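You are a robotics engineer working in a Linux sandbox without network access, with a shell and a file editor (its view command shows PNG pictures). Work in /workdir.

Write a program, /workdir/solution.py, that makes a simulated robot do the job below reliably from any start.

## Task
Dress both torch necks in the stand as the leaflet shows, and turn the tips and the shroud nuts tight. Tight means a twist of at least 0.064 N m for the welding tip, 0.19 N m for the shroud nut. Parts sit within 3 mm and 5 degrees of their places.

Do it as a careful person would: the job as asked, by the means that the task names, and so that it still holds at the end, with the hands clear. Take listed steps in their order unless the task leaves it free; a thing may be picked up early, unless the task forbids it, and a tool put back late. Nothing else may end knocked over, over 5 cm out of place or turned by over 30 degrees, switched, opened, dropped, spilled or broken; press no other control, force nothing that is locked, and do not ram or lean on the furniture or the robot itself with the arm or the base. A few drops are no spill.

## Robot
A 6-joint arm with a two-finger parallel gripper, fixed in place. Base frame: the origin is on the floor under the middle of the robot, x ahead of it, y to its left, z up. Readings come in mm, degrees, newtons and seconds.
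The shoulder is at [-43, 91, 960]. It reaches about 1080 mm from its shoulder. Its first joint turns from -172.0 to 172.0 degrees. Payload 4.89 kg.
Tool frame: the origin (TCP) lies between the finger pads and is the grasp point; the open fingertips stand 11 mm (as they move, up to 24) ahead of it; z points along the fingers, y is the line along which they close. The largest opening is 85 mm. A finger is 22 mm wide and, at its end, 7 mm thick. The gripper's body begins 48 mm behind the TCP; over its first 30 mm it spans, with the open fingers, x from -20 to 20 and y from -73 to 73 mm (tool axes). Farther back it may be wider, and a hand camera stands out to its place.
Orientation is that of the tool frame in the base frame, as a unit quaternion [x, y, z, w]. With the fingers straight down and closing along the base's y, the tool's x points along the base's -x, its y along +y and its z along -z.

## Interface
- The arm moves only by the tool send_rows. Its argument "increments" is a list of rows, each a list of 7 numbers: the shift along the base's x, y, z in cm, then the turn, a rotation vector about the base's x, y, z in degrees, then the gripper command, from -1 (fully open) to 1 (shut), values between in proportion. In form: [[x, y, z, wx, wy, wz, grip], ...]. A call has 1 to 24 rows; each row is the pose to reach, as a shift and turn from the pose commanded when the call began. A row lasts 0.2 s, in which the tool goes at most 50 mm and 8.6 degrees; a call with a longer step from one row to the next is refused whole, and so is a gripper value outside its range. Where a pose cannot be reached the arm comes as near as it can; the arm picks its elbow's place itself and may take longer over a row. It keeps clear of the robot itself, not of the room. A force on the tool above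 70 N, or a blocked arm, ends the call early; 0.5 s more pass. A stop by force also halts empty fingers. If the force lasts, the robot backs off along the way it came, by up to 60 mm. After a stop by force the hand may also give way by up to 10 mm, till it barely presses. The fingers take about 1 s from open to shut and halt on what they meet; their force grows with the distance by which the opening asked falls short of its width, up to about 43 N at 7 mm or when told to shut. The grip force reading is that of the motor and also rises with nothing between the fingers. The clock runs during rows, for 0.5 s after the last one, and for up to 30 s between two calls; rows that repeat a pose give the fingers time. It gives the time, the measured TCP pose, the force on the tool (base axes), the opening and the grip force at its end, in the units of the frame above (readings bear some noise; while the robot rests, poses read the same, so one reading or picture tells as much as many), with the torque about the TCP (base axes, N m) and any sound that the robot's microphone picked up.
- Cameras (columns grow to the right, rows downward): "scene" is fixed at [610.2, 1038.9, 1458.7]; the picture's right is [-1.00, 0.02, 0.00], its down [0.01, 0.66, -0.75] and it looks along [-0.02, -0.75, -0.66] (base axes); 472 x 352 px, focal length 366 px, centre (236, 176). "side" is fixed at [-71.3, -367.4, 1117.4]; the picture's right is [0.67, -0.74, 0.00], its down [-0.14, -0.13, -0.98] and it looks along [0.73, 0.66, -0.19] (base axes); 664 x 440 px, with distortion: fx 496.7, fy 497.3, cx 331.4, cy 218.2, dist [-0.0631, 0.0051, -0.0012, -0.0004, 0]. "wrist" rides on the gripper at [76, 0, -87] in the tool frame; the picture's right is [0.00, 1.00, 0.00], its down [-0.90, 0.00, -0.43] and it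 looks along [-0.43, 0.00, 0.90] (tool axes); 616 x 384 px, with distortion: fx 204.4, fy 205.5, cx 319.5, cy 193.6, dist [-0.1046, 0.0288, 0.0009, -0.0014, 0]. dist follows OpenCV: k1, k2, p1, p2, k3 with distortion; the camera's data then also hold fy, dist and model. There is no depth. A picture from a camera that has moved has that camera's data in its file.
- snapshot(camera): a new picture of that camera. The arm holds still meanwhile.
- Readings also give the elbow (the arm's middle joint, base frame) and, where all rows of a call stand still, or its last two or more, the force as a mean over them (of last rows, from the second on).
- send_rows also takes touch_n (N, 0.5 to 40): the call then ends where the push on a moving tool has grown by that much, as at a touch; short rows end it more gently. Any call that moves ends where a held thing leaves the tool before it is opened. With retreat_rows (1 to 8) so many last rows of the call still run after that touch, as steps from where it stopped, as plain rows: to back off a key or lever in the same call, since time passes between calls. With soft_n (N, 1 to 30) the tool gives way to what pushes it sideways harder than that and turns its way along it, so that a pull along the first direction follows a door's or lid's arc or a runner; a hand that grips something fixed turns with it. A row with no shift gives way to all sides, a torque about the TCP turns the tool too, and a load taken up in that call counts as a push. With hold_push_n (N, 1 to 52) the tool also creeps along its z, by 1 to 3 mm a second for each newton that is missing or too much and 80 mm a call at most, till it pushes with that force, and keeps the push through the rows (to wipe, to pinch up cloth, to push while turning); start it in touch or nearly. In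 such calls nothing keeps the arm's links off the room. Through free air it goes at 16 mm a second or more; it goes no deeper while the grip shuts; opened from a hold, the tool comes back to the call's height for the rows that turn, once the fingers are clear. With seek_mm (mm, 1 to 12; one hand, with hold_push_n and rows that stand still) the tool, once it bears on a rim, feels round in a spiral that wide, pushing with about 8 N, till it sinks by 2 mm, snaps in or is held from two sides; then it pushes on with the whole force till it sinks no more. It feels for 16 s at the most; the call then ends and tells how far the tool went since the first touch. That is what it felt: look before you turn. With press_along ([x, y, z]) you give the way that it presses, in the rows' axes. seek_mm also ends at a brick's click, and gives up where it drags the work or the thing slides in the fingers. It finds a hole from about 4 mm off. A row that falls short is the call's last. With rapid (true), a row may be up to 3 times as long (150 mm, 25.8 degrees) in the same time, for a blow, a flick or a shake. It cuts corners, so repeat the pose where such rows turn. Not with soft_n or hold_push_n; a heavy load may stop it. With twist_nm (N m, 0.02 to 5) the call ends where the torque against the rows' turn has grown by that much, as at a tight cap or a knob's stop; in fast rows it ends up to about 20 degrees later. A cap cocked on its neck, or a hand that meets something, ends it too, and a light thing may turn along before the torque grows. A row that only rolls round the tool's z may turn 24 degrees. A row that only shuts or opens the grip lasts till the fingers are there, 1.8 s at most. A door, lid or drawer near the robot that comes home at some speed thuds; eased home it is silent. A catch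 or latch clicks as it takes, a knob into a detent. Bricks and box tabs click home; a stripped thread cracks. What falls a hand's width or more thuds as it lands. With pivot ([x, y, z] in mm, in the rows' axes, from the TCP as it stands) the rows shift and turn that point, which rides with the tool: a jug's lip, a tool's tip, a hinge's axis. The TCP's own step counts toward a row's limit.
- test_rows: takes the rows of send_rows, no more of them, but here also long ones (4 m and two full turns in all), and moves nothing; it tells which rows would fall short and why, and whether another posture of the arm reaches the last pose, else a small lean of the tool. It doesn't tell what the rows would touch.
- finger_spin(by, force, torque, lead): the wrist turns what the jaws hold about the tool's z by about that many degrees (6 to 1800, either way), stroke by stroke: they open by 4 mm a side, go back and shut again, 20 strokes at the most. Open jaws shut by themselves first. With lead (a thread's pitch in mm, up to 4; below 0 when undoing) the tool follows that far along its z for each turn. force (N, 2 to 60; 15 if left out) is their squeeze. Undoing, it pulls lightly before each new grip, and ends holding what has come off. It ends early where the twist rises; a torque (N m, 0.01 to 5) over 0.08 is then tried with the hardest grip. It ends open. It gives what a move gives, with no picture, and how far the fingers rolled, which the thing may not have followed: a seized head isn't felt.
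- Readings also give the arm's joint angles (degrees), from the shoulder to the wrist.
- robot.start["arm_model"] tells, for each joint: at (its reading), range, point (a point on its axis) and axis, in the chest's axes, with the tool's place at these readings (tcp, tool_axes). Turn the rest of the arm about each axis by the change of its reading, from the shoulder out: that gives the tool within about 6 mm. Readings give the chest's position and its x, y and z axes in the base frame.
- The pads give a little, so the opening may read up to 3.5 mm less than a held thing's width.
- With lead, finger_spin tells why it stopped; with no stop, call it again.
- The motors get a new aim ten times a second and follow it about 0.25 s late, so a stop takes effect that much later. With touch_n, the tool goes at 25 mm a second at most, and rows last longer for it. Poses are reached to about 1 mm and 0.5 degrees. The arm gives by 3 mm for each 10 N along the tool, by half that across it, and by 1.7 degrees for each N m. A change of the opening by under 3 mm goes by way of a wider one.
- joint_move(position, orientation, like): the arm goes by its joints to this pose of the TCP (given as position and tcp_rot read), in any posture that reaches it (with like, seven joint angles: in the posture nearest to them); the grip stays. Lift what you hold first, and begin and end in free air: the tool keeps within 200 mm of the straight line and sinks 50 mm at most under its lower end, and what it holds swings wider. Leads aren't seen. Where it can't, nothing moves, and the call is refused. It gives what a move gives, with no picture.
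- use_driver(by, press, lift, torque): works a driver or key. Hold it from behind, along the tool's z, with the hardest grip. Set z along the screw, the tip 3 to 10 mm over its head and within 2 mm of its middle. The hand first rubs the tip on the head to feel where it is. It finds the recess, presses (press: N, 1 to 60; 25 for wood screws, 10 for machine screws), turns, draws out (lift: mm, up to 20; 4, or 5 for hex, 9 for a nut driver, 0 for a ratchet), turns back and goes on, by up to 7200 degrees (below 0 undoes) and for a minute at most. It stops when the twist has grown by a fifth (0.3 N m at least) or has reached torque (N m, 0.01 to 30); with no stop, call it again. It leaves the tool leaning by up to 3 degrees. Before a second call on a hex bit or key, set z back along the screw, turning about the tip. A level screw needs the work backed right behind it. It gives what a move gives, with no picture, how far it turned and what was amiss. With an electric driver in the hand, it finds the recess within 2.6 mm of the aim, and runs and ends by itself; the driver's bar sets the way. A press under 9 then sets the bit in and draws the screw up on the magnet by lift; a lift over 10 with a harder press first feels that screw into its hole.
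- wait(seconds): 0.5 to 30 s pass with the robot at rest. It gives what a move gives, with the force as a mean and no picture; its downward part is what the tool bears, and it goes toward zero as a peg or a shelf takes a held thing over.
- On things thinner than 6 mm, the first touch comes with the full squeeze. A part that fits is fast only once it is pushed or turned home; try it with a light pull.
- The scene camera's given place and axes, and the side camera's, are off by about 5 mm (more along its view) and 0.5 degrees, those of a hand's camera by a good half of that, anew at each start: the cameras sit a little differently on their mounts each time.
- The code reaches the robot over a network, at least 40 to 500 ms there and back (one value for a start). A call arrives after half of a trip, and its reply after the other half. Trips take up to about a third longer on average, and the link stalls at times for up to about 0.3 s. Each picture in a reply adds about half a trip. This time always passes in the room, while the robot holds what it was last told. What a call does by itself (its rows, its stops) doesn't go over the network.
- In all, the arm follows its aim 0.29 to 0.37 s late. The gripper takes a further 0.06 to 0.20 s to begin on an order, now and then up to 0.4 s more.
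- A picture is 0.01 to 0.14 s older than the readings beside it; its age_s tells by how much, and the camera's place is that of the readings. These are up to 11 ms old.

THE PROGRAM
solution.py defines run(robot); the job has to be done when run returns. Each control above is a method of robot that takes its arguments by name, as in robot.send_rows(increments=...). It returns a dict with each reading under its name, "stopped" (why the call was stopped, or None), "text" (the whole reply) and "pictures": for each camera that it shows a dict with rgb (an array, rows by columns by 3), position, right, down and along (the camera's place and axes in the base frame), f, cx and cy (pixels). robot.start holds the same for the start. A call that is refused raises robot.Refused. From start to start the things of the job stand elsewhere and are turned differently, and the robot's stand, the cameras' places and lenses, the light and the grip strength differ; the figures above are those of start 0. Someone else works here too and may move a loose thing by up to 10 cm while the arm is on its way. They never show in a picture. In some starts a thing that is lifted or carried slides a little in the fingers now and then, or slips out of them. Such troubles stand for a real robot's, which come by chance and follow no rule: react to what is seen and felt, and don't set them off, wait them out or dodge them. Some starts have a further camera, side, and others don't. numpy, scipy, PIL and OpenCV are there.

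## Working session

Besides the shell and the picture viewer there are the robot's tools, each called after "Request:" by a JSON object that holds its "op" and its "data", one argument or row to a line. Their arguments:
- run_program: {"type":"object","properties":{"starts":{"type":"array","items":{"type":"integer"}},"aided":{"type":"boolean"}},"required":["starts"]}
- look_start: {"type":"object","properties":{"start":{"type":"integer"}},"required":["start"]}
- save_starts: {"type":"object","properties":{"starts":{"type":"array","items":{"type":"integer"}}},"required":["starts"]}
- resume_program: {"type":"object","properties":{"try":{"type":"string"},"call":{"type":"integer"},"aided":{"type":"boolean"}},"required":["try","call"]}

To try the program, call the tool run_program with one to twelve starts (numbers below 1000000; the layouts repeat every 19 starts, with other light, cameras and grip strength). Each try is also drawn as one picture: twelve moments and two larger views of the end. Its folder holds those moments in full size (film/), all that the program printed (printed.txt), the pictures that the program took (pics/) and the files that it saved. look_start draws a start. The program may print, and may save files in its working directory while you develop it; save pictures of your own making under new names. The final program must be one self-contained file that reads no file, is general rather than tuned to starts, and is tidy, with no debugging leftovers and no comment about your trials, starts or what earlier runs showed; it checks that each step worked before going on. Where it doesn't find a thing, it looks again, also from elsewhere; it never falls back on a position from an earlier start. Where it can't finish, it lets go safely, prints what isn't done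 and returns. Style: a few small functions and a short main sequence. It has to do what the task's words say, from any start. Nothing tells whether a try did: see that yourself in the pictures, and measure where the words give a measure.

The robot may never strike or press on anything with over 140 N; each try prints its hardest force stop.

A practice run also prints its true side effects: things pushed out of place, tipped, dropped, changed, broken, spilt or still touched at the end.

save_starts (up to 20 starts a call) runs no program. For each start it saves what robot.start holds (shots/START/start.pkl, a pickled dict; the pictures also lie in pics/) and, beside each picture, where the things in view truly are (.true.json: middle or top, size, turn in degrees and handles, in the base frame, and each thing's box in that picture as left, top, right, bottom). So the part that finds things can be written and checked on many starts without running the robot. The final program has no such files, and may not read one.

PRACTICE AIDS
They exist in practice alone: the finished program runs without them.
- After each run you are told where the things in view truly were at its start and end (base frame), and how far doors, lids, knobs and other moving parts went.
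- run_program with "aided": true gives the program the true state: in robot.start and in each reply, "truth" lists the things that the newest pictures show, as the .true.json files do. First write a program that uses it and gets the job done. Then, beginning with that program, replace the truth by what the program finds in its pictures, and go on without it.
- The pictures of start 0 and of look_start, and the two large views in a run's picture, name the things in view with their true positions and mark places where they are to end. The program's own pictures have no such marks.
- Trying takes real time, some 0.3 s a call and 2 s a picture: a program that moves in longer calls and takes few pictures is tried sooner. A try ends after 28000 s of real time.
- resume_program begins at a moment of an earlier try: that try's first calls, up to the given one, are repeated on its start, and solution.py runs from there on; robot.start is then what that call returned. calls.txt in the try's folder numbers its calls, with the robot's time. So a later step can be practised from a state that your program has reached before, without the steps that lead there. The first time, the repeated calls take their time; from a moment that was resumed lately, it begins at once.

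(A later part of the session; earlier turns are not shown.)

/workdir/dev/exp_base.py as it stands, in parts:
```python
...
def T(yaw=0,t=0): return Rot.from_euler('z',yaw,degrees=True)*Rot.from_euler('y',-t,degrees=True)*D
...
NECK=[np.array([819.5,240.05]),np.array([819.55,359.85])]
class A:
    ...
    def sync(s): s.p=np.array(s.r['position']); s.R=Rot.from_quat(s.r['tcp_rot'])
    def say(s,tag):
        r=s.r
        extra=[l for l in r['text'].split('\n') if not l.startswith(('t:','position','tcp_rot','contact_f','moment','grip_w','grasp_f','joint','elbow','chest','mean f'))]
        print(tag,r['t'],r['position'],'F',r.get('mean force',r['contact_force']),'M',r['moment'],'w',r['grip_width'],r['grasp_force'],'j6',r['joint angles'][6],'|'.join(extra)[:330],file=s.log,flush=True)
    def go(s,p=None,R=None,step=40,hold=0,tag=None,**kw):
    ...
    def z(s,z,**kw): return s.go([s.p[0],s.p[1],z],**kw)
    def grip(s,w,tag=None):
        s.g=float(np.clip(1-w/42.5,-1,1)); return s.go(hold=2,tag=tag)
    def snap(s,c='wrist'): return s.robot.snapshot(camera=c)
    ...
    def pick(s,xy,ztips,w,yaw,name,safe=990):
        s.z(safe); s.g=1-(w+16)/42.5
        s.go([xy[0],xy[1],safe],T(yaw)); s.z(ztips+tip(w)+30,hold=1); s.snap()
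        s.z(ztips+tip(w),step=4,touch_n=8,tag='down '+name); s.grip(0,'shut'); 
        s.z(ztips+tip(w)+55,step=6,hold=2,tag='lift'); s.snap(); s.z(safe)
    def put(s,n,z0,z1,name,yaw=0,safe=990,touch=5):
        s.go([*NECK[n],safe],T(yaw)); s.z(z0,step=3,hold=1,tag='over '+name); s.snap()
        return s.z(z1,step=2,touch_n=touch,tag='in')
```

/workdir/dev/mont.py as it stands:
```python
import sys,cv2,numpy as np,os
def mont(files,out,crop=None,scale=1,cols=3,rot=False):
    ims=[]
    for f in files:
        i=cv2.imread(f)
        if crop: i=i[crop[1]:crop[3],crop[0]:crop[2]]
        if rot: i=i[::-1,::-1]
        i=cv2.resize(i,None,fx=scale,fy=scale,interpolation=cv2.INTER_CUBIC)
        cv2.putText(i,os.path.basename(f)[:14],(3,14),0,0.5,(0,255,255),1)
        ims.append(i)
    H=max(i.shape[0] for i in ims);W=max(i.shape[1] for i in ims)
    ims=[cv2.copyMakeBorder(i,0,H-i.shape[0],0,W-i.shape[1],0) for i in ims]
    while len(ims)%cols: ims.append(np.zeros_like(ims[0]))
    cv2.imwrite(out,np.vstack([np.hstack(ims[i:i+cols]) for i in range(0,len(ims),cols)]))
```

```bash
cd /workdir; cut -c1-200 runs/007_start0/log.txt; tail -2 runs/007_start0/calls.txt
```

```text
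down liner 10.3 [783.1, 133.0, 814.3] F [0.1, 1.0, -0.6] M [-0.01, -0.02, -0.01] w 24.3 0.1 j6 9.7 
shut 12.4 [783.0, 133.0, 814.2] F [0.15, -0.18, -0.06] M [-0.01, -0.03, 0.0] w 7.6 42.1 j6 9.7 
lift 15.7 [784.0, 133.2, 868.5] F [0.11, -0.08, -0.22] M [0.01, 0.03, 0.03] w 7.6 42.8 j6 9.7 
over liner 22.8 [819.9, 240.1, 952.3] F [-0.3, -0.1, 0.1] M [-0.01, 0.03, -0.02] w 7.6 42.5 j6 8.1 
in 30.1 [818.9, 240.1, 901.2] F [0.3, 0.6, 0.2] M [-0.01, -0.02, 0.02] w 7.6 43.2 j6 8.1 
open 32.1 [818.9, 240.0, 901.2] F [0.04, -0.06, -0.18] M [-0.02, 0.05, 0.01] w 20.2 0.1 j6 8.0 
down liner 42.8 [776.1, 89.4, 814.3] F [-0.8, 0.6, -0.4] M [0.01, -0.03, -0.01] w 24.4 0.1 j6 -83.8 
shut 44.8 [776.1, 89.4, 814.2] F [-0.02, 0.05, -0.04] M [0.0, -0.03, 0.0] w 7.4 42.9 j6 -83.8 
lift 48.1 [775.9, 89.3, 869.2] F [-0.17, -0.12, 0.01] M [0.0, 0.01, -0.01] w 7.4 43.4 j6 -83.8 
over liner 57.0 [819.3, 360.5, 952.2] F [-0.2, -0.8, 0.0] M [-0.03, 0.0, -0.03] w 7.4 43.1 j6 16.0 
in 64.3 [820.3, 359.9, 901.2] F [-0.1, -0.4, -0.4] M [0.01, 0.0, 0.01] w 7.4 42.6 j6 16.0 
open 66.5 [820.3, 359.9, 901.3] F [0.07, -0.06, 0.16] M [0.02, 0.01, 0.02] w 20.6 0.1 j6 16.0 
down ring 75.9 [703.1, 455.8, 767.2] F [-0.1, 0.4, -0.2] M [0.0, -0.01, 0.01] w 38.3 0.1 j6 25.4 
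shut 78.0 [703.1, 455.8, 767.4] F [-0.06, -0.04, 0.13] M [0.03, -0.02, -0.01] w 22.1 43.4 j6 25.4 
lift 81.2 [703.3, 456.0, 821.3] F [-0.08, -0.01, 0.14] M [-0.01, 0.01, 0.0] w 22.1 42.9 j6 25.5 
over ring 93.4 [819.1, 240.0, 909.1] F [0.1, 0.3, 0.6] M [0.02, -0.01, 0.01] w 22.1 43.0 j6 7.8 
in 99.2 [819.9, 240.0, 867.3] F [-0.8, -0.1, 4.1] M [-0.01, 0.03, -0.01] w 22.1 42.6 j6 7.8 
open 101.3 [819.9, 240.0, 867.4] F [0.03, -0.16, 0.12] M [-0.01, 0.05, 0.01] w 35.5 0.0 j6 7.8 
down ring 112.0 [579.2, 495.4, 766.9] F [-0.1, 0.8, -0.1] M [0.01, 0.02, -0.02] w 38.1 0.1 j6 32.8 
shut 113.8 [579.2, 495.4, 766.9] F [-0.07, 0.16, 0.13] M [-0.01, -0.01, 0.0] w 22.2 42.5 j6 32.8 
lift 117.1 [579.1, 494.7, 821.9] F [0.12, -0.14, 0.39] M [0.0, 0.01, 0.02] w 22.2 43.0 j6 32.7 
over ring 129.3 [819.6, 359.7, 908.8] F [-0.7, -0.5, -0.9] M [0.03, -0.02, -0.01] w 22.2 42.8 j6 16.0 
in 135.2 [820.2, 359.9, 866.9] F [-0.7, -0.3, 3.6] M [-0.03, 0.05, -0.02] w 22.2 42.8 j6 16.0 
open 137.0 [820.0, 359.9, 864.6] F [0.03, -0.07, 0.25] M [-0.01, -0.01, 0.0] w 35.8 0.0 j6 16.0 
down diff 147.6 [822.7, 457.0, 768.7] F [-0.6, 0.0, 0.3] M [0.01, 0.01, -0.04] w 37.7 0.0 j6 102.2 
shut 149.7 [822.8, 456.9, 769.1] F [-0.03, 0.04, 0.19] M [0.02, -0.03, 0.01] w 22.1 42.9 j6 102.1 
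lift 152.9 [822.9, 457.2, 823.8] F [-0.06, 0.32, 0.27] M [0.02, 0.0, -0.03] w 22.1 42.9 j6 102.1 
over diff 162.1 [819.6, 240.0, 911.8] F [0.4, 0.0, -1.0] M [0.02, 0.0, 0.0] w 22.1 43.1 j6 8.1 
in 166.5 [819.6, 240.1, 883.0] F [-0.8, -0.2, 4.2] M [-0.02, 0.06, 0.02] w 22.1 42.6 j6 8.1 
open 168.8 [819.6, 240.1, 883.1] F [-0.03, -0.09, 0.29] M [-0.02, -0.02, -0.02] w 36.9 0.0 j6 8.1 
down diff 178.0 [884.6, 344.1, 784.4] F [0.5, -1.5, 1.0] M [0.1, 0.08, 0.06] w 37.3 0.1 j6 13.7 stopped in row 7: the force on the tool changed by as much as was asked; the commanded pose now lies on 
shut 180.1 [885.2, 344.4, 784.8] F [-0.75, -0.27, 1.0] M [0.03, -0.05, 0.0] w 0.0 34.4 j6 13.7 
lift 182.8 [885.2, 344.2, 823.5] F [-0.06, 0.1, -0.12] M [-0.02, 0.04, 0.02] w 0.0 34.5 j6 14.2 
over diff 190.2 [795.6, 324.3, 910.7] F [-0.5, -0.6, -0.7] M [0.03, 0.02, 0.01] w 0.0 34.7 j6 14.4 
in 194.7 [796.0, 324.3, 880.6] F [-0.4, 0.2, 0.0] M [-0.01, -0.03, 0.01] w 0.0 34.7 j6 14.4 
open 196.7 [796.0, 324.3, 880.6] F [0.09, 0.02, -0.04] M [-0.04, 0.0, 0.01] w 36.1 0.1 j6 14.4 
down tip 207.2 [744.7, 8.4, 813.9] F [0.8, -0.3, -0.2] M [0.03, -0.02, -0.03] w 28.1 0.0 j6 -0.8 
shut 209.2 [744.6, 8.4, 813.9] F [0.18, 0.1, -0.02] M [0.01, -0.03, 0.01] w 0.0 34.7 j6 -0.8 
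lift 212.5 [744.0, 8.4, 869.5] F [0.05, -0.1, 0.05] M [-0.02, -0.02, 0.01] w 0.0 34.5 j6 -0.8 
over tip 223.5 [795.9, 204.7, 915.7] F [0.0, 0.1, 1.0] M [0.0, 0.0, -0.01] w 0.0 34.6 j6 5.5 
in 226.1 [795.5, 204.7, 902.8] F [0.3, 0.3, 0.4] M [0.03, 0.01, -0.01] w 0.0 34.9 j6 5.5 
116 226.1 s send_rows
117 226.3 s snapshot
```

```bash
cd /workdir; awk '$2>166 && $2<174' runs/007_start0/calls.txt; cd dev; python3 -c "
from mont import *
import glob
f=sorted(glob.glob('../runs/007_start0/pics/*wrist.png'))[1:]
print(len(f))
mont(f[:5]+f[10:14]+f[18:21],'/tmp/a.png',(250,135,390,275),3,4,True)
"
```

```text
83 166.5 s send_rows
84 168.8 s send_rows
85 170.3 s send_rows
86 170.5 s snapshot
87 171.8 s send_rows
88 173.7 s send_rows
30
```

View /tmp/a.png

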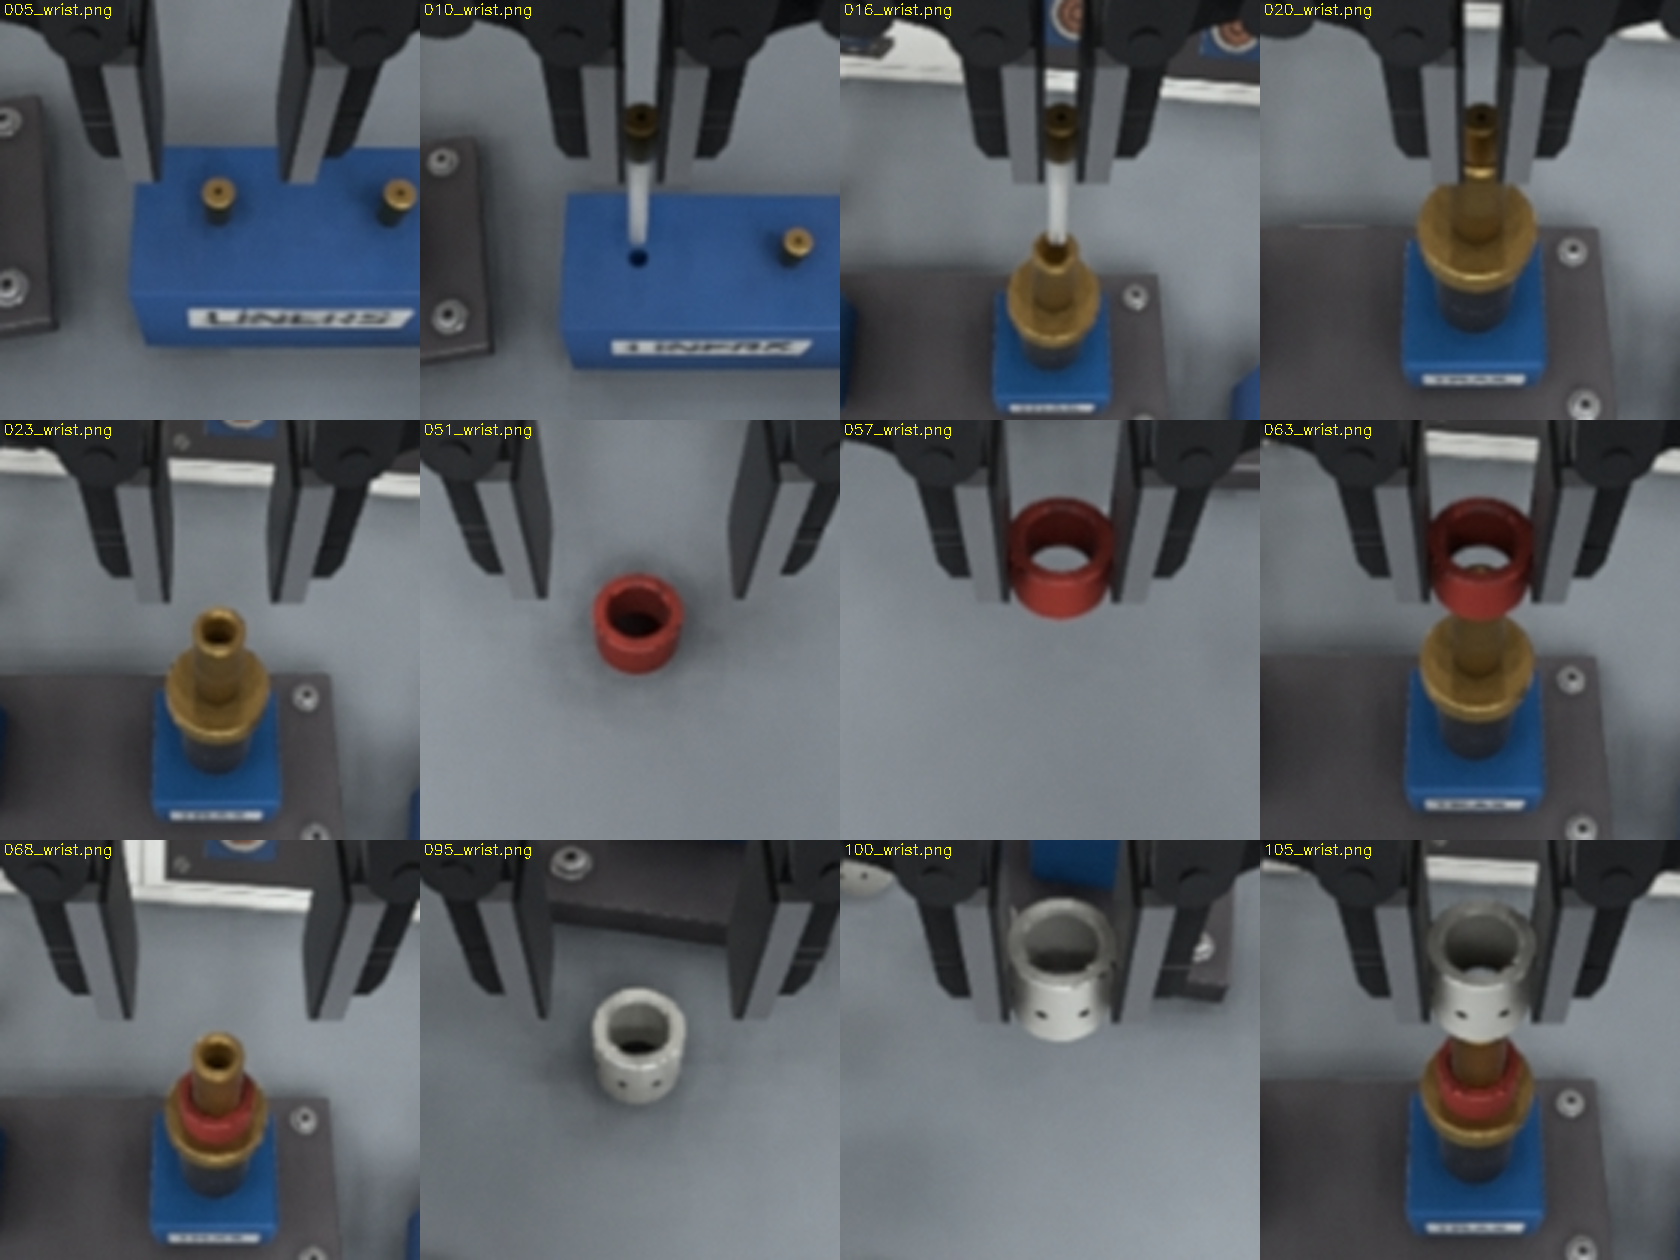

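```bash
cd /workdir; cat dev/exp_base.py > solution.py; cat >> solution.py <<'E'
def run(robot):
    a=A(robot)
    a.z(950); a.g=1-38/42.5
    R=T(20,20); zt=R.apply([0,0,1])
    tipc=np.array([909,380,748.]); P=tipc-zt*23.8
    a.go([P[0],P[1],930],R); a.z(P[2]+30,hold=1); a.snap()
    a.z(P[2],step=4,touch_n=8,tag='down'); a.grip(0,'shut'); a.z(930,step=20,tag='lift'); a.snap()
    Q=np.array([*NECK[1],876+8+6])-zt*23.8
    a.go([Q[0],Q[1],930]); a.z(Q[2],step=3,hold=1,tag='over'); a.snap()
    a.z(Q[2]-31,step=2,touch_n=5,tag='in'); a.grip(36,'open'); a.z(930); a.go(R=T(0))
    a.pick((768,44),791,12,-10,'tip',safe=950)
    a.put(0,876+10+24+6,876+0+24,'tip',yaw=0,safe=950); a.snap()
    a.say('before')
    for i in range(3):
        a.r=robot.finger_spin(by=720,force=15,torque=0.075,lead=1.25); a.say('spin'); 
        print(a.r['text'],file=a.log)
        print([t for t in a.snap()['truth'] if t['name']=='welding tip'],file=a.log)
E
```

```text
(no output)
```

Request:
{"op": "resume_program", "data": {
  "try": "runs/007_start0",
  "call": 86,
  "aided": true
}}

```text
start 0: the program ran to its end; ended at 334 s after 35 calls; force stops 0; side effects: none; picture: runs/008_start0/film.png
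truly, at the start (base frame, mm): neck liner middle [783.0, 133.0, 772.0], turned -100.0 degrees; insulator ring middle [703.0, 456.0, 747.0], turned -88.0 degrees; gas diffuser middle [823.0, 457.0, 750.0], turned 125.0 degrees; spatter guard middle [623.0, 614.0, 747.0], turned 158.0 degrees; gas shroud middle [658.0, 51.0, 776.0], turned 113.0 degrees; neck liner middle [776.0, 89.0, 772.0], turned -100.0 degrees; insulator ring middle [579.0, 495.0, 747.0], turned -117.0 degrees; gas diffuser middle [909.0, 380.0, 750.0], turned -148.0 degrees; spatter guard middle [854.0, 538.0, 747.0], turned -115.0 degrees; gas shroud middle [637.0, 158.0, 776.0], turned 102.0 degrees; welding tip middle [768.0, 44.0, 802.0], turned -10.0 degrees; shroud nut middle [710.0, 238.0, 748.0], turned -173.0 degrees; welding tip middle [760.0, 0.0, 802.0], turned -10.0 degrees; shroud nut middle [867.0, -111.0, 748.0], turned -176.0 degrees
truly, at the end (base frame, mm): neck liner middle [820.0, 240.0, 840.0], turned -91.0 degrees; insulator ring middle [819.0, 240.0, 847.0], turned -87.0 degrees; gas diffuser middle [822.0, 457.0, 750.0], turned 125.0 degrees; spatter guard middle [623.0, 614.0, 747.0], turned 158.0 degrees; gas shroud middle [658.0, 51.0, 776.0], turned 113.0 degrees; neck liner middle [820.0, 360.0, 840.0], turned 180.0 degrees; insulator ring middle [820.0, 360.0, 847.0], turned -116.0 degrees; gas diffuser middle [909.0, 380.0, 750.0], turned -148.0 degrees; spatter guard middle [854.0, 538.0, 747.0], turned -115.0 degrees; gas shroud middle [637.0, 158.0, 776.0], turned 102.0 degrees; welding tip middle [820.0, 240.0, 890.0], turned 6.0 degrees; shroud nut middle [710.0, 238.0, 748.0], turned -173.0 degrees; welding tip middle [760.0, 0.0, 802.0], turned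 -10.0 degrees; shroud nut middle [867.0, -111.0, 748.0], turned -176.0 degrees; tip holder middle [772.0, 66.0, 764.0], turned -100.0 degrees; leaflet middle [1088.0, 273.0, 873.0], turned -95.0 degrees
```

```bash
cd /workdir; d=$(ls -d runs/* | tail -1); echo $d; grep -vE '^(elbow|chest|joint|tcp_rot|contact_f|moment|grasp|grip|t:|position)' $d/log.txt | cut -c1-420; tail -12 $d/calls.txt
```

```text
runs/008_start0
down 169.6 [901.8, 376.6, 787.6] F [-1.5, 0.2, 1.2] M [0.03, -0.03, 0.02] w 37.9 0.0 j6 -4.6 stopped in row 7: the force on the tool changed by as much as was asked; the commanded pose now lies on the row's line, as far along as the tool got
shut 171.7 [901.7, 376.3, 787.3] F [-0.47, -0.09, 1.54] M [-0.05, 0.1, -0.04] w 0.0 32.5 j6 -4.6 
lift 174.2 [902.7, 375.9, 929.5] F [-0.5, 0.0, -1.0] M [0.02, 0.02, 0.02] w 0.0 32.7 j6 -4.6 
over 178.2 [813.0, 356.9, 911.1] F [-0.6, 0.6, 0.0] M [0.01, -0.03, -0.02] w 0.0 33.8 j6 -4.3 
in 181.2 [812.3, 356.8, 900.4] F [0.2, 0.4, -0.2] M [0.03, -0.02, -0.01] w 0.0 33.1 j6 -4.3 stopped in row 9: the force on the tool changed by as much as was asked; the commanded pose now lies on the row's line, as far along as the tool got
open 183.3 [812.3, 356.8, 900.4] F [-0.14, 0.24, 0.11] M [-0.02, 0.02, -0.02] w 35.9 0.0 j6 -4.3 
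down tip 194.1 [769.1, 43.6, 814.6] F [-0.1, 0.2, -0.2] M [0.0, -0.03, 0.0] w 28.0 0.1 j6 2.4 
shut 196.1 [769.1, 43.6, 814.5] F [-0.14, 0.0, -0.05] M [0.0, 0.0, 0.01] w 11.9 43.4 j6 2.4 
lift 199.4 [768.3, 43.7, 869.7] F [0.11, -0.03, -0.08] M [-0.01, 0.06, -0.04] w 11.9 42.8 j6 2.4 
over tip 206.6 [820.2, 239.7, 916.0] F [0.0, -0.5, -0.1] M [-0.02, 0.0, 0.0] w 11.9 42.4 j6 7.8 
in 209.2 [820.8, 240.0, 907.7] F [0.3, -0.4, 0.3] M [0.01, 0.01, 0.0] w 11.9 42.6 j6 7.9 stopped in row 8: the force on the tool changed by as much as was asked; the commanded pose now lies on the row's line, as far along as the tool got
before 209.2 [820.8, 240.0, 907.7] F [0.3, -0.4, 0.3] M [0.01, 0.01, 0.0] w 11.9 42.6 j6 7.9 stopped in row 8: the force on the tool changed by as much as was asked; the commanded pose now lies on the row's line, as far along as the tool got
spin 260.5 [819.9, 240.0, 904.2] F [0.06, -0.12, 0.13] M [-0.01, 0.01, -0.02] w 18.8 0.0 j6 7.8 fingers rolled: 720.0|strokes: 6
mean force: [0.06, -0.12, 0.13]
fingers rolled: 720.0
strokes: 6
[{'name': 'welding tip', 'centre': [820.0, 240.0, 892.0], 'size': [14.0, 12.0, 41.0], 'yaw': 0.0, 'tilt': 0, 'foot_top_z': [872.0, 913.0]}, {'name': 'welding tip', 'centre': [760.0, 0.0, 802.0], 'size': [14.0, 12.0, 41.0], 'yaw': -10.0, 'tilt': 0, 'foot_top_z': [781.0, 822.0]}]
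spin 320.8 [819.9, 239.9, 902.0] F [-0.05, -0.04, 0.17] M [0.04, -0.01, 0.03] w 18.8 0.0 j6 -2.0 fingers rolled: 681.0|strokes: 7|stopped: the twist at the wrist rose to the torque asked for
mean force: [-0.05, -0.04, 0.17]
fingers rolled: 681.0
strokes: 7
stopped: the twist at the wrist rose to the torque asked for
[{'name': 'welding tip', 'centre': [820.0, 240.0, 890.0], 'size': [14.0, 12.0, 41.0], 'yaw': 9.0, 'tilt': 0, 'foot_top_z': [869.0, 910.0]}, {'name': 'welding tip', 'centre': [760.0, 0.0, 802.0], 'size': [14.0, 12.0, 41.0], 'yaw': -10.0, 'tilt': 0, 'foot_top_z': [781.0, 822.0]}]
spin 333.6 [819.9, 239.9, 902.0] F [-0.15, -0.1, 0.0] M [0.03, -0.02, -0.03] w 18.8 0.1 j6 0.9 fingers rolled: 1.0|strokes: 2|stopped: the twist at the wrist rose to the torque asked for
mean force: [-0.15, -0.1, 0.0]
fingers rolled: 1.0
strokes: 2
stopped: the twist at the wrist rose to the torque asked for
[{'name': 'welding tip', 'centre': [820.0, 240.0, 890.0], 'size': [14.0, 12.0, 41.0], 'yaw': 6.0, 'tilt': 0, 'foot_top_z': [869.0, 910.0]}, {'name': 'welding tip', 'centre': [760.0, 0.0, 802.0], 'size': [14.0, 12.0, 41.0], 'yaw': -10.0, 'tilt': 0, 'foot_top_z': [781.0, 822.0]}]
110 201.0 s send_rows
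111 203.1 s send_rows
112 206.6 s send_rows
113 206.8 s snapshot
114 209.2 s send_rows
115 209.4 s snapshot
116 260.5 s finger_spin
117 260.8 s snapshot
118 320.8 s finger_spin
119 321.1 s snapshot
120 333.6 s finger_spin
121 333.9 s snapshot
```

```bash
cd /workdir; paste <(head -88 runs/007_start0/calls.txt) <(head -88 runs/008_start0/calls.txt) | awk '{d=$2-$6; if ((d-p)^2>0.1) print $0, d; p=d}'; ls runs/008_start0/pics | head -20 | tr '\n' ' '; python3 -c "
import cv2
i=cv2.imread('runs/008_start0/film.png'); print(i.shape)"
```

```text
67 135.2 s send_rows	67 132.0 s send_rows 3.2
77 152.9 s send_rows	77 147.6 s send_rows 5.3
83 166.5 s send_rows	83 158.1 s send_rows 8.4
110_wrist.json 110_wrist.png 114_wrist.json 114_wrist.png 119_wrist.json 119_wrist.png 122_wrist.json 122_wrist.png 132_wrist.json 132_wrist.png 136_wrist.json 136_wrist.png 141_wrist.json 141_wrist.png 143_wrist.json 143_wrist.png 146_wrist.json 146_wrist.png 149_wrist.json 149_wrist.png (1000, 1280, 3)
```

View /workdir/runs/008_start0/film.png

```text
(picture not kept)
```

```bash
cd /workdir; python3 - <<'E'
s=open('dev/exp_base.py').read()
s=s.replace("""        s.z(safe); s.g=1-(w+16)/42.5
        s.go([xy[0],xy[1],safe],T(yaw));""","""        s.z(safe); s.grip(w+16)
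        s.jm([xy[0],xy[1],safe],T(yaw));""")
s=s.replace("s.go([*NECK[n],safe],T(yaw));","s.jm([*NECK[n],safe],T(yaw));")
s+='''    def jm(s,p,R):
        s.r=s.robot.joint_move(position=[float(x) for x in p],orientation=list(R.as_quat()),like=s.r['joint angles']); s.p=np.array(p,float); s.R=R; s.say('jm')
    def tr(s,name): print([(t['centre'],t['yaw'],t['tilt'],t['foot_top_z']) for t in s.snap()['truth'] if t['name']==name],file=s.log,flush=True)
    def mz(s,n=8):
        m=[s.robot.wait(seconds=0.5)['moment'][2] for i in range(n)]
        return round(np.mean(m),3),round(np.std(m),3)
    def spin(s,**kw):
        s.r=s.robot.finger_spin(**kw); s.sync(); s.g=1-s.r['grip_width']/42.5; s.say('spin %s'%kw)
'''
open('dev/exp_base.py','w').write(s)
E
cat dev/exp_base.py > solution.py; cat >> solution.py <<'E'
def run(robot):
    a=A(robot)
    a.pick((783,133),790,8,-10,'liner')
    a.put(0,876+46+24+6,877+24,'liner',touch=10); a.grip(20,'open')
    a.pick((703,456),743,22,0,'ring',safe=950)
    a.put(0,876+3+24+6,840+3+24,'ring',safe=950,touch=10); a.grip(36,'open')
    a.pick((823,457),745,22,-80,'diff',safe=950)
    a.put(0,876+5+24+6,854+5+24,'diff',safe=950,touch=10); a.grip(36,'open')
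    a.pick((768,44),791,12,-10,'tip',safe=950)
    a.put(0,876+10+24+6,876+0+24,'tip',yaw=0,safe=950)
    a.spin(by=1800,force=15,torque=0.05,lead=1.25); a.tr('welding tip')
    a.spin(by=360,force=15,torque=0.12,lead=1.25); a.tr('welding tip')
    a.pick((623,614),743,22,0,'guard',safe=970)
    a.put(0,910+3+24+6,874+3+24,'guard',safe=970,touch=10); a.grip(36,'open'); a.tr('spatter guard')
    a.z(980);a.snap()
    a.pick((637,158),770,29,0,'shroud',safe=990)
    a.put(0,910+30+23+6,838+30+23,'shroud',safe=990,touch=10); a.grip(45,'open'); a.tr('gas shroud')
    a.z(980);a.snap()
    a.pick((710,238),742,41,0,'nut',safe=980)
    a.put(0,913+2+22+6,830+2+22,'nut',safe=980,touch=10); a.tr('shroud nut')
    a.spin(by=720,force=15,torque=0.07,lead=1.5); a.tr('shroud nut')
    a.spin(by=720,force=15,torque=0.07,lead=1.5); a.tr('shroud nut')
    a.spin(by=720,force=15,torque=0.07,lead=1.5); a.tr('shroud nut')
E
```

```text
(no output)
```

Request:
{"op": "run_program", "data": {
  "starts": [0],
  "aided": true
}}

```text
start 0: the program ran to its end; ended at 396 s after 123 calls; force stops 0; side effects: tn shroud1 is still touched; picture: runs/009_start0/film.png
truly, at the start (base frame, mm): neck liner middle [783.0, 133.0, 772.0], turned -100.0 degrees; insulator ring middle [703.0, 456.0, 747.0], turned -88.0 degrees; gas diffuser middle [823.0, 457.0, 750.0], turned 125.0 degrees; spatter guard middle [623.0, 614.0, 747.0], turned 158.0 degrees; gas shroud middle [658.0, 51.0, 776.0], turned 113.0 degrees; neck liner middle [776.0, 89.0, 772.0], turned -100.0 degrees; insulator ring middle [579.0, 495.0, 747.0], turned -117.0 degrees; gas diffuser middle [909.0, 380.0, 750.0], turned -148.0 degrees; spatter guard middle [854.0, 538.0, 747.0], turned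 -115.0 degrees; gas shroud middle [637.0, 158.0, 776.0], turned 102.0 degrees; welding tip middle [768.0, 44.0, 802.0], turned -10.0 degrees; shroud nut middle [710.0, 238.0, 748.0], turned -173.0 degrees; welding tip middle [760.0, 0.0, 802.0], turned -10.0 degrees; shroud nut middle [867.0, -111.0, 748.0], turned -176.0 degrees
truly, at the end (base frame, mm): neck liner middle [820.0, 240.0, 840.0], turned -91.0 degrees; insulator ring middle [820.0, 240.0, 847.0], turned -88.0 degrees; gas diffuser middle [820.0, 240.0, 864.0], turned -157.0 degrees; spatter guard middle [820.0, 240.0, 881.0], turned 159.0 degrees; gas shroud middle [658.0, 51.0, 776.0], turned 113.0 degrees; neck liner middle [776.0, 89.0, 772.0], turned -100.0 degrees; insulator ring middle [579.0, 495.0, 747.0], turned -117.0 degrees; gas diffuser middle [909.0, 380.0, 750.0], turned -148.0 degrees; spatter guard middle [854.0, 538.0, 747.0], turned -115.0 degrees; gas shroud middle [820.0, 240.0, 876.0], turned 61.0 degrees; welding tip middle [820.0, 240.0, 890.0], turned 40.0 degrees; shroud nut middle [820.0, 240.0, 844.0], turned 100.0 degrees; welding tip middle [760.0, 0.0, 802.0], turned -10.0 degrees; shroud nut middle [867.0, -111.0, 748.0], turned -176.0 degrees; tip holder middle [772.0, 67.0, 764.0], turned -100.0 degrees; leaflet middle [1088.0, 273.0, 873.0], turned -95.0 degrees
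```

```bash
cd /workdir; d=$(ls -d runs/* | tail -1); echo $d; grep -vE '^(shut|lift|open)' $d/log.txt | sed 's/; the commanded pose now.*//' | cut -c1-300; tail -2 $d/calls.txt
```

```text
runs/009_start0
jm 7.0 [782.9, 134.1, 990.4] F [-0.7, 0.6, 0.2] M [0.02, 0.0, 0.0] w 24.6 0.1 j6 9.9 
down liner 12.6 [783.1, 133.1, 814.0] F [0.4, 0.0, -0.1] M [0.03, -0.03, -0.01] w 24.6 0.0 j6 9.8 
jm 22.3 [819.7, 239.7, 990.2] F [1.0, 0.5, -1.3] M [-0.01, 0.0, 0.01] w 7.4 42.7 j6 7.8 
over liner 26.8 [819.5, 239.7, 952.5] F [-0.4, 0.1, -0.2] M [0.0, 0.01, 0.02] w 7.4 42.5 j6 7.8 
in 34.1 [819.3, 240.0, 901.0] F [-0.2, -0.4, 0.2] M [0.02, -0.01, 0.03] w 7.4 42.5 j6 7.8 
jm 40.4 [702.6, 457.0, 950.3] F [0.8, -0.3, 0.0] M [-0.03, 0.0, -0.02] w 38.6 0.1 j6 25.6 
down ring 45.1 [702.9, 456.2, 767.2] F [1.0, 0.5, -1.1] M [-0.01, 0.01, 0.01] w 38.6 0.0 j6 25.5 
jm 54.2 [819.4, 239.6, 949.8] F [-0.8, 0.7, -0.6] M [0.01, -0.01, 0.05] w 21.9 43.0 j6 7.9 
over ring 58.1 [819.6, 239.6, 909.0] F [0.3, -0.2, -0.6] M [0.0, -0.03, -0.01] w 21.9 42.9 j6 7.8 
in 63.7 [819.9, 240.3, 867.3] F [-0.9, 0.3, -0.7] M [0.02, 0.0, -0.01] w 21.9 43.1 j6 7.8 
jm 72.1 [822.8, 457.3, 950.5] F [0.8, -0.3, 0.1] M [-0.02, 0.0, 0.0] w 38.1 0.1 j6 102.2 
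down diff 76.8 [823.2, 456.7, 768.3] F [-0.2, 0.3, 0.6] M [-0.02, -0.01, 0.02] w 38.1 0.1 j6 102.1 
jm 87.0 [819.1, 239.9, 949.9] F [-0.4, 0.5, 0.4] M [0.03, 0.0, 0.0] w 22.0 43.0 j6 7.9 
over diff 90.9 [819.2, 240.1, 911.1] F [0.0, 0.5, -0.5] M [-0.03, -0.01, 0.0] w 22.0 42.1 j6 7.9 
in 95.1 [819.9, 240.0, 882.9] F [0.4, -0.1, 1.6] M [0.01, 0.0, 0.04] w 22.0 42.9 j6 7.9 
jm 101.4 [767.4, 43.3, 950.0] F [-0.4, -0.3, -0.2] M [0.01, -0.01, 0.0] w 27.5 0.0 j6 2.5 
down tip 105.9 [768.4, 43.8, 815.4] F [0.9, -0.6, 0.5] M [-0.01, 0.01, 0.01] w 27.5 0.0 j6 2.6 
jm 114.3 [819.7, 240.8, 949.6] F [-0.2, 0.2, -0.6] M [-0.02, 0.02, 0.0] w 11.9 42.7 j6 8.0 
over tip 117.8 [819.7, 240.5, 916.1] F [1.1, 0.2, -0.2] M [0.01, 0.02, -0.01] w 11.9 43.5 j6 8.1 
in 120.1 [820.4, 240.1, 908.6] F [0.3, -0.6, -0.2] M [0.0, -0.03, 0.01] w 11.9 42.3 j6 8.0 stopped in row 6: the force on the tool changed by as much as was asked
spin {'by': 1800, 'force': 15, 'torque': 0.05, 'lead': 1.25} 184.0 [819.3, 239.5, 905.2] F [-0.23, 0.13, -0.13] M [0.0, -0.01, -0.01] w 18.7 0.1 j6 148.2 fingers rolled: 1040.0|strokes: 7
[([820.0, 240.0, 891.0], 40.0, 0, [870.0, 911.0]), ([760.0, 0.0, 802.0], -10.0, 0, [781.0, 822.0])]
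spin {'by': 360, 'force': 15, 'torque': 0.12, 'lead': 1.25} 213.7 [820.4, 240.3, 903.5] F [-0.2, 0.12, -0.13] M [-0.01, 0.0, 0.01] w 18.7 0.1 j6 148.3 fingers rolled: 360.0|strokes: 3
[([820.0, 240.0, 890.0], 40.0, 0, [869.0, 910.0]), ([760.0, 0.0, 802.0], -10.0, 0, [781.0, 822.0])]
jm 220.4 [622.6, 614.9, 970.0] F [-0.6, 0.3, -0.7] M [-0.02, 0.01, -0.02] w 37.6 0.0 j6 38.1 
down guard 225.3 [623.0, 613.6, 767.0] F [0.1, 0.0, 0.2] M [0.02, 0.04, 0.0] w 37.6 0.1 j6 38.1 
jm 234.1 [820.4, 238.1, 970.0] F [-0.2, -0.3, -0.2] M [0.03, -0.03, 0.01] w 21.7 43.0 j6 7.7 
over guard 237.1 [819.6, 240.5, 943.4] F [-0.7, 0.2, -0.4] M [-0.01, -0.01, -0.01] w 21.7 42.1 j6 7.7 
in 242.7 [820.0, 240.1, 901.4] F [-0.3, 0.0, 0.6] M [-0.02, 0.02, -0.01] w 21.7 43.3 j6 7.7 
[([820.0, 240.0, 881.0], 160.0, 0, [874.0, 888.0]), ([854.0, 538.0, 747.0], -115.0, 0, [740.0, 754.0])]
jm 251.2 [636.7, 157.7, 989.9] F [-0.7, -1.0, -0.9] M [-0.01, -0.02, 0.02] w 45.7 0.0 j6 2.2 
down shroud 256.1 [636.9, 158.4, 793.6] F [-0.1, 0.6, 0.3] M [0.02, -0.02, 0.0] w 45.7 0.1 j6 2.2 
jm 265.8 [819.9, 240.2, 990.0] F [-0.3, 0.6, -1.7] M [0.0, -0.01, 0.0] w 28.5 42.4 j6 7.7 
over shroud 268.4 [819.2, 240.0, 969.6] F [0.0, 0.3, -1.9] M [-0.02, 0.04, 0.02] w 28.5 42.7 j6 7.7 
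in 278.5 [819.7, 239.8, 893.8] F [0.5, -0.8, 4.7] M [-0.02, 0.03, -0.02] w 28.5 42.7 j6 7.8 
[([658.0, 51.0, 776.0], 113.0, 0, [740.0, 813.0]), ([819.0, 240.0, 876.0], 103.0, 0, [840.0, 913.0])]
jm 287.4 [709.9, 238.3, 980.7] F [0.6, -0.3, 0.3] M [-0.04, 0.01, 0.0] w 57.5 0.0 j6 8.8 
down nut 292.3 [710.4, 238.5, 764.5] F [0.1, -0.1, 0.4] M [0.01, -0.01, 0.01] w 57.5 0.0 j6 8.9 
jm 301.4 [820.0, 240.2, 980.1] F [0.4, 0.0, -0.8] M [0.02, -0.02, -0.02] w 40.7 41.5 j6 7.7 
over nut 305.1 [819.7, 239.3, 942.6] F [0.4, 0.9, -0.8] M [0.02, -0.02, -0.02] w 40.7 41.9 j6 7.7 
in 315.8 [819.8, 240.3, 864.8] F [-0.9, 0.2, 1.6] M [0.0, -0.02, 0.04] w 40.7 41.8 j6 7.8 stopped in row 20: the force on the tool changed by as much as was asked
[([819.0, 240.0, 848.0], -173.0, 0, [840.0, 855.0]), ([867.0, -111.0, 748.0], -176.0, 0, [740.0, 755.0])]
spin {'by': 720, 'force': 15, 'torque': 0.07, 'lead': 1.5} 347.8 [819.6, 240.1, 864.8] F [0.05, 0.09, 0.11] M [0.03, 0.01, -0.01] w 61.0 0.1 j6 37.2 fingers rolled: 257.0|strokes: 4|stopped: the twist at the wrist rose to the torque asked for
[([820.0, 240.0, 845.0], -79.0, 0, [837.0, 852.0]), ([867.0, -111.0, 748.0], -176.0, 0, [740.0, 755.0])]
spin {'by': 720, 'force': 15, 'torque': 0.07, 'lead': 1.5} 379.2 [820.0, 239.9, 864.8] F [0.07, -0.15, 0.21] M [-0.02, 0.04, -0.01] w 61.0 0.1 j6 58.6 fingers rolled: 114.0|strokes: 4|stopped: the twist at the wrist rose to the torque asked for
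[([820.0, 240.0, 844.0], 141.0, 0, [837.0, 852.0]), ([867.0, -111.0, 748.0], -176.0, 0, [740.0, 755.0])]
spin {'by': 720, 'force': 15, 'torque': 0.07, 'lead': 1.5} 395.5 [820.1, 240.0, 864.8] F [0.22, -0.08, 0.1] M [-0.01, -0.02, 0.02] w 61.0 0.0 j6 98.5 fingers rolled: 34.0|strokes: 2|stopped: the twist at the wrist rose to the torque asked for
[([820.0, 240.0, 844.0], 100.0, 0, [836.0, 851.0]), ([867.0, -111.0, 748.0], -176.0, 0, [740.0, 755.0])]
122 395.5 s finger_spin
123 395.7 s snapshot
```

```bash
cd /workdir; sed -i "s/print(tag,r\['t'\]/print(int(__import__('time').time()%10000),tag,r['t']/" dev/exp_base.py; cat dev/exp_base.py > solution.py; cat >> solution.py <<'E'
def turn(a,deg,**kw):
    n=max(1,int(np.ceil(abs(deg)/kw.pop('step',8))))
    a.r=a.robot.send_rows(increments=[[0,0,0,0,0,-deg*(i+1)/n,a.g] for i in range(n)]+[[0,0,0,0,0,-deg,a.g]]*2,**kw); a.R=Rot.from_quat(a.r['tcp_rot'])
def yaw(a,name): return [(t['centre'][2],t['yaw']) for t in a.snap()['truth'] if t['name']==name and t['centre'][2]>820]
def curve(a,name,step,n):
    a.grip(0,'shut')
    for i in range(n):
        turn(a,step); a.say('turn'); m=a.mz(5)
        print('  CURVE',a.r['joint angles'][6],m,a.r['grip_width'],yaw(a,name) if i%2 else '',file=a.log,flush=True)
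        if 'crack' in a.r['text'] or abs(m[0])>1.2: break
def run(robot):
    a=A(robot)
    if abs(robot.start['pictures']['scene']['position'][0]-610.2)<0.01:
        a.pick((768,44),791,12,-10,'tip',safe=950)
        a.put(0,876+10+24+6,876+0+24,'tip',yaw=0,safe=950)
        a.spin(by=1200,force=15,torque=0.05,lead=1.25); a.tr('welding tip')
        a.spin(by=600,force=15,torque=0.05,lead=1.25); a.tr('welding tip')
        curve(a,'welding tip',5,24)
    else:
        a.pick((703,456),743,22,0,'ring',safe=950)
        a.put(0,876+3+24+6,840+3+24,'ring',safe=950,touch=10); a.grip(36,'open')
        a.pick((637,158),770,29,0,'shroud',safe=990)
        a.put(0,876+30+23+6,840+30+23,'shroud',safe=990,touch=10); a.grip(45,'open')
        a.pick((710,238),742,41,0,'nut',safe=980)
        a.put(0,913+2+22+6,866.3,'nut',safe=980,touch=10); a.tr('shroud nut')
        for i in range(6):
            a.spin(by=360,force=15,torque=0.07); a.tr('shroud nut')
            if a.r['stopped']: break
        curve(a,'shroud nut',5,24)
E
```

```text
(no output)
```

Request:
{"op": "run_program", "data": {
  "starts": [0,19],
  "aided": true
}}

```text
start 0: the program ran to its end; ended at 325 s after 175 calls; force stops 0; side effects: tn tip0 is still touched; picture: runs/010_start0/film.png
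truly, at the start (base frame, mm): neck liner middle [783.0, 133.0, 772.0], turned -100.0 degrees; insulator ring middle [703.0, 456.0, 747.0], turned -88.0 degrees; gas diffuser middle [823.0, 457.0, 750.0], turned 125.0 degrees; spatter guard middle [623.0, 614.0, 747.0], turned 158.0 degrees; gas shroud middle [658.0, 51.0, 776.0], turned 113.0 degrees; neck liner middle [776.0, 89.0, 772.0], turned -100.0 degrees; insulator ring middle [579.0, 495.0, 747.0], turned -117.0 degrees; gas diffuser middle [909.0, 380.0, 750.0], turned -148.0 degrees; spatter guard middle [854.0, 538.0, 747.0], turned -115.0 degrees; gas shroud middle [637.0, 158.0, 776.0], turned 102.0 degrees; welding tip middle [768.0, 44.0, 802.0], turned -10.0 degrees; shroud nut middle [710.0, 238.0, 748.0], turned -173.0 degrees; welding tip middle [760.0, 0.0, 802.0], turned -10.0 degrees; shroud nut middle [867.0, -111.0, 748.0], turned -176.0 degrees
truly, at the end (base frame, mm): neck liner middle [783.0, 133.0, 772.0], turned -100.0 degrees; insulator ring middle [703.0, 456.0, 747.0], turned -88.0 degrees; gas diffuser middle [823.0, 457.0, 750.0], turned 125.0 degrees; spatter guard middle [623.0, 614.0, 747.0], turned 158.0 degrees; gas shroud middle [658.0, 51.0, 776.0], turned 113.0 degrees; neck liner middle [776.0, 89.0, 772.0], turned -100.0 degrees; insulator ring middle [579.0, 495.0, 747.0], turned -117.0 degrees; gas diffuser middle [909.0, 380.0, 750.0], turned -148.0 degrees; spatter guard middle [854.0, 538.0, 747.0], turned -115.0 degrees; gas shroud middle [637.0, 158.0, 776.0], turned 102.0 degrees; welding tip middle [820.0, 240.0, 890.0], turned 0.0 degrees; shroud nut middle [710.0, 238.0, 748.0], turned -173.0 degrees; welding tip middle [760.0, 0.0, 802.0], turned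 -10.0 degrees; shroud nut middle [867.0, -111.0, 748.0], turned -176.0 degrees; tip holder middle [772.0, 67.0, 764.0], turned -100.0 degrees; leaflet middle [1088.0, 273.0, 873.0], turned -95.0 degrees

start 19: the program ran to its end; ended at 328 s after 207 calls; force stops 0; side effects: tn nut0 is still touched; tn shroud1 is still touched; picture: runs/010_start19/film.png
truly, at the start (base frame, mm): insulator ring middle [703.0, 456.0, 747.0], turned -88.0 degrees; gas diffuser middle [823.0, 457.0, 750.0], turned 125.0 degrees; spatter guard middle [623.0, 614.0, 747.0], turned 158.0 degrees; gas shroud middle [658.0, 51.0, 776.0], turned 113.0 degrees; insulator ring middle [579.0, 495.0, 747.0], turned -117.0 degrees; gas diffuser middle [909.0, 380.0, 750.0], turned -148.0 degrees; spatter guard middle [854.0, 538.0, 747.0], turned -115.0 degrees; gas shroud middle [637.0, 158.0, 776.0], turned 102.0 degrees; welding tip middle [768.0, 44.0, 802.0], turned -10.0 degrees; shroud nut middle [710.0, 238.0, 748.0], turned -173.0 degrees; welding tip middle [760.0, 0.0, 802.0], turned -10.0 degrees; shroud nut middle [867.0, -111.0, 748.0], turned -176.0 degrees
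truly, at the end (base frame, mm): insulator ring middle [820.0, 239.0, 847.0], turned -89.0 degrees; gas diffuser middle [823.0, 457.0, 750.0], turned 125.0 degrees; spatter guard middle [623.0, 614.0, 747.0], turned 158.0 degrees; gas shroud middle [658.0, 51.0, 776.0], turned 113.0 degrees; insulator ring middle [579.0, 495.0, 747.0], turned -117.0 degrees; gas diffuser middle [909.0, 380.0, 750.0], turned -148.0 degrees; spatter guard middle [854.0, 538.0, 747.0], turned -115.0 degrees; gas shroud middle [820.0, 240.0, 877.0], turned 19.0 degrees; welding tip middle [768.0, 44.0, 802.0], turned -10.0 degrees; shroud nut middle [820.0, 240.0, 843.0], turned -134.0 degrees; welding tip middle [760.0, 0.0, 802.0], turned -10.0 degrees; shroud nut middle [867.0, -111.0, 748.0], turned -176.0 degrees; tip holder middle [772.0, 67.0, 764.0], turned -100.0 degrees; leaflet middle [1088.0, 273.0, 873.0], turned -95.0 degrees
```

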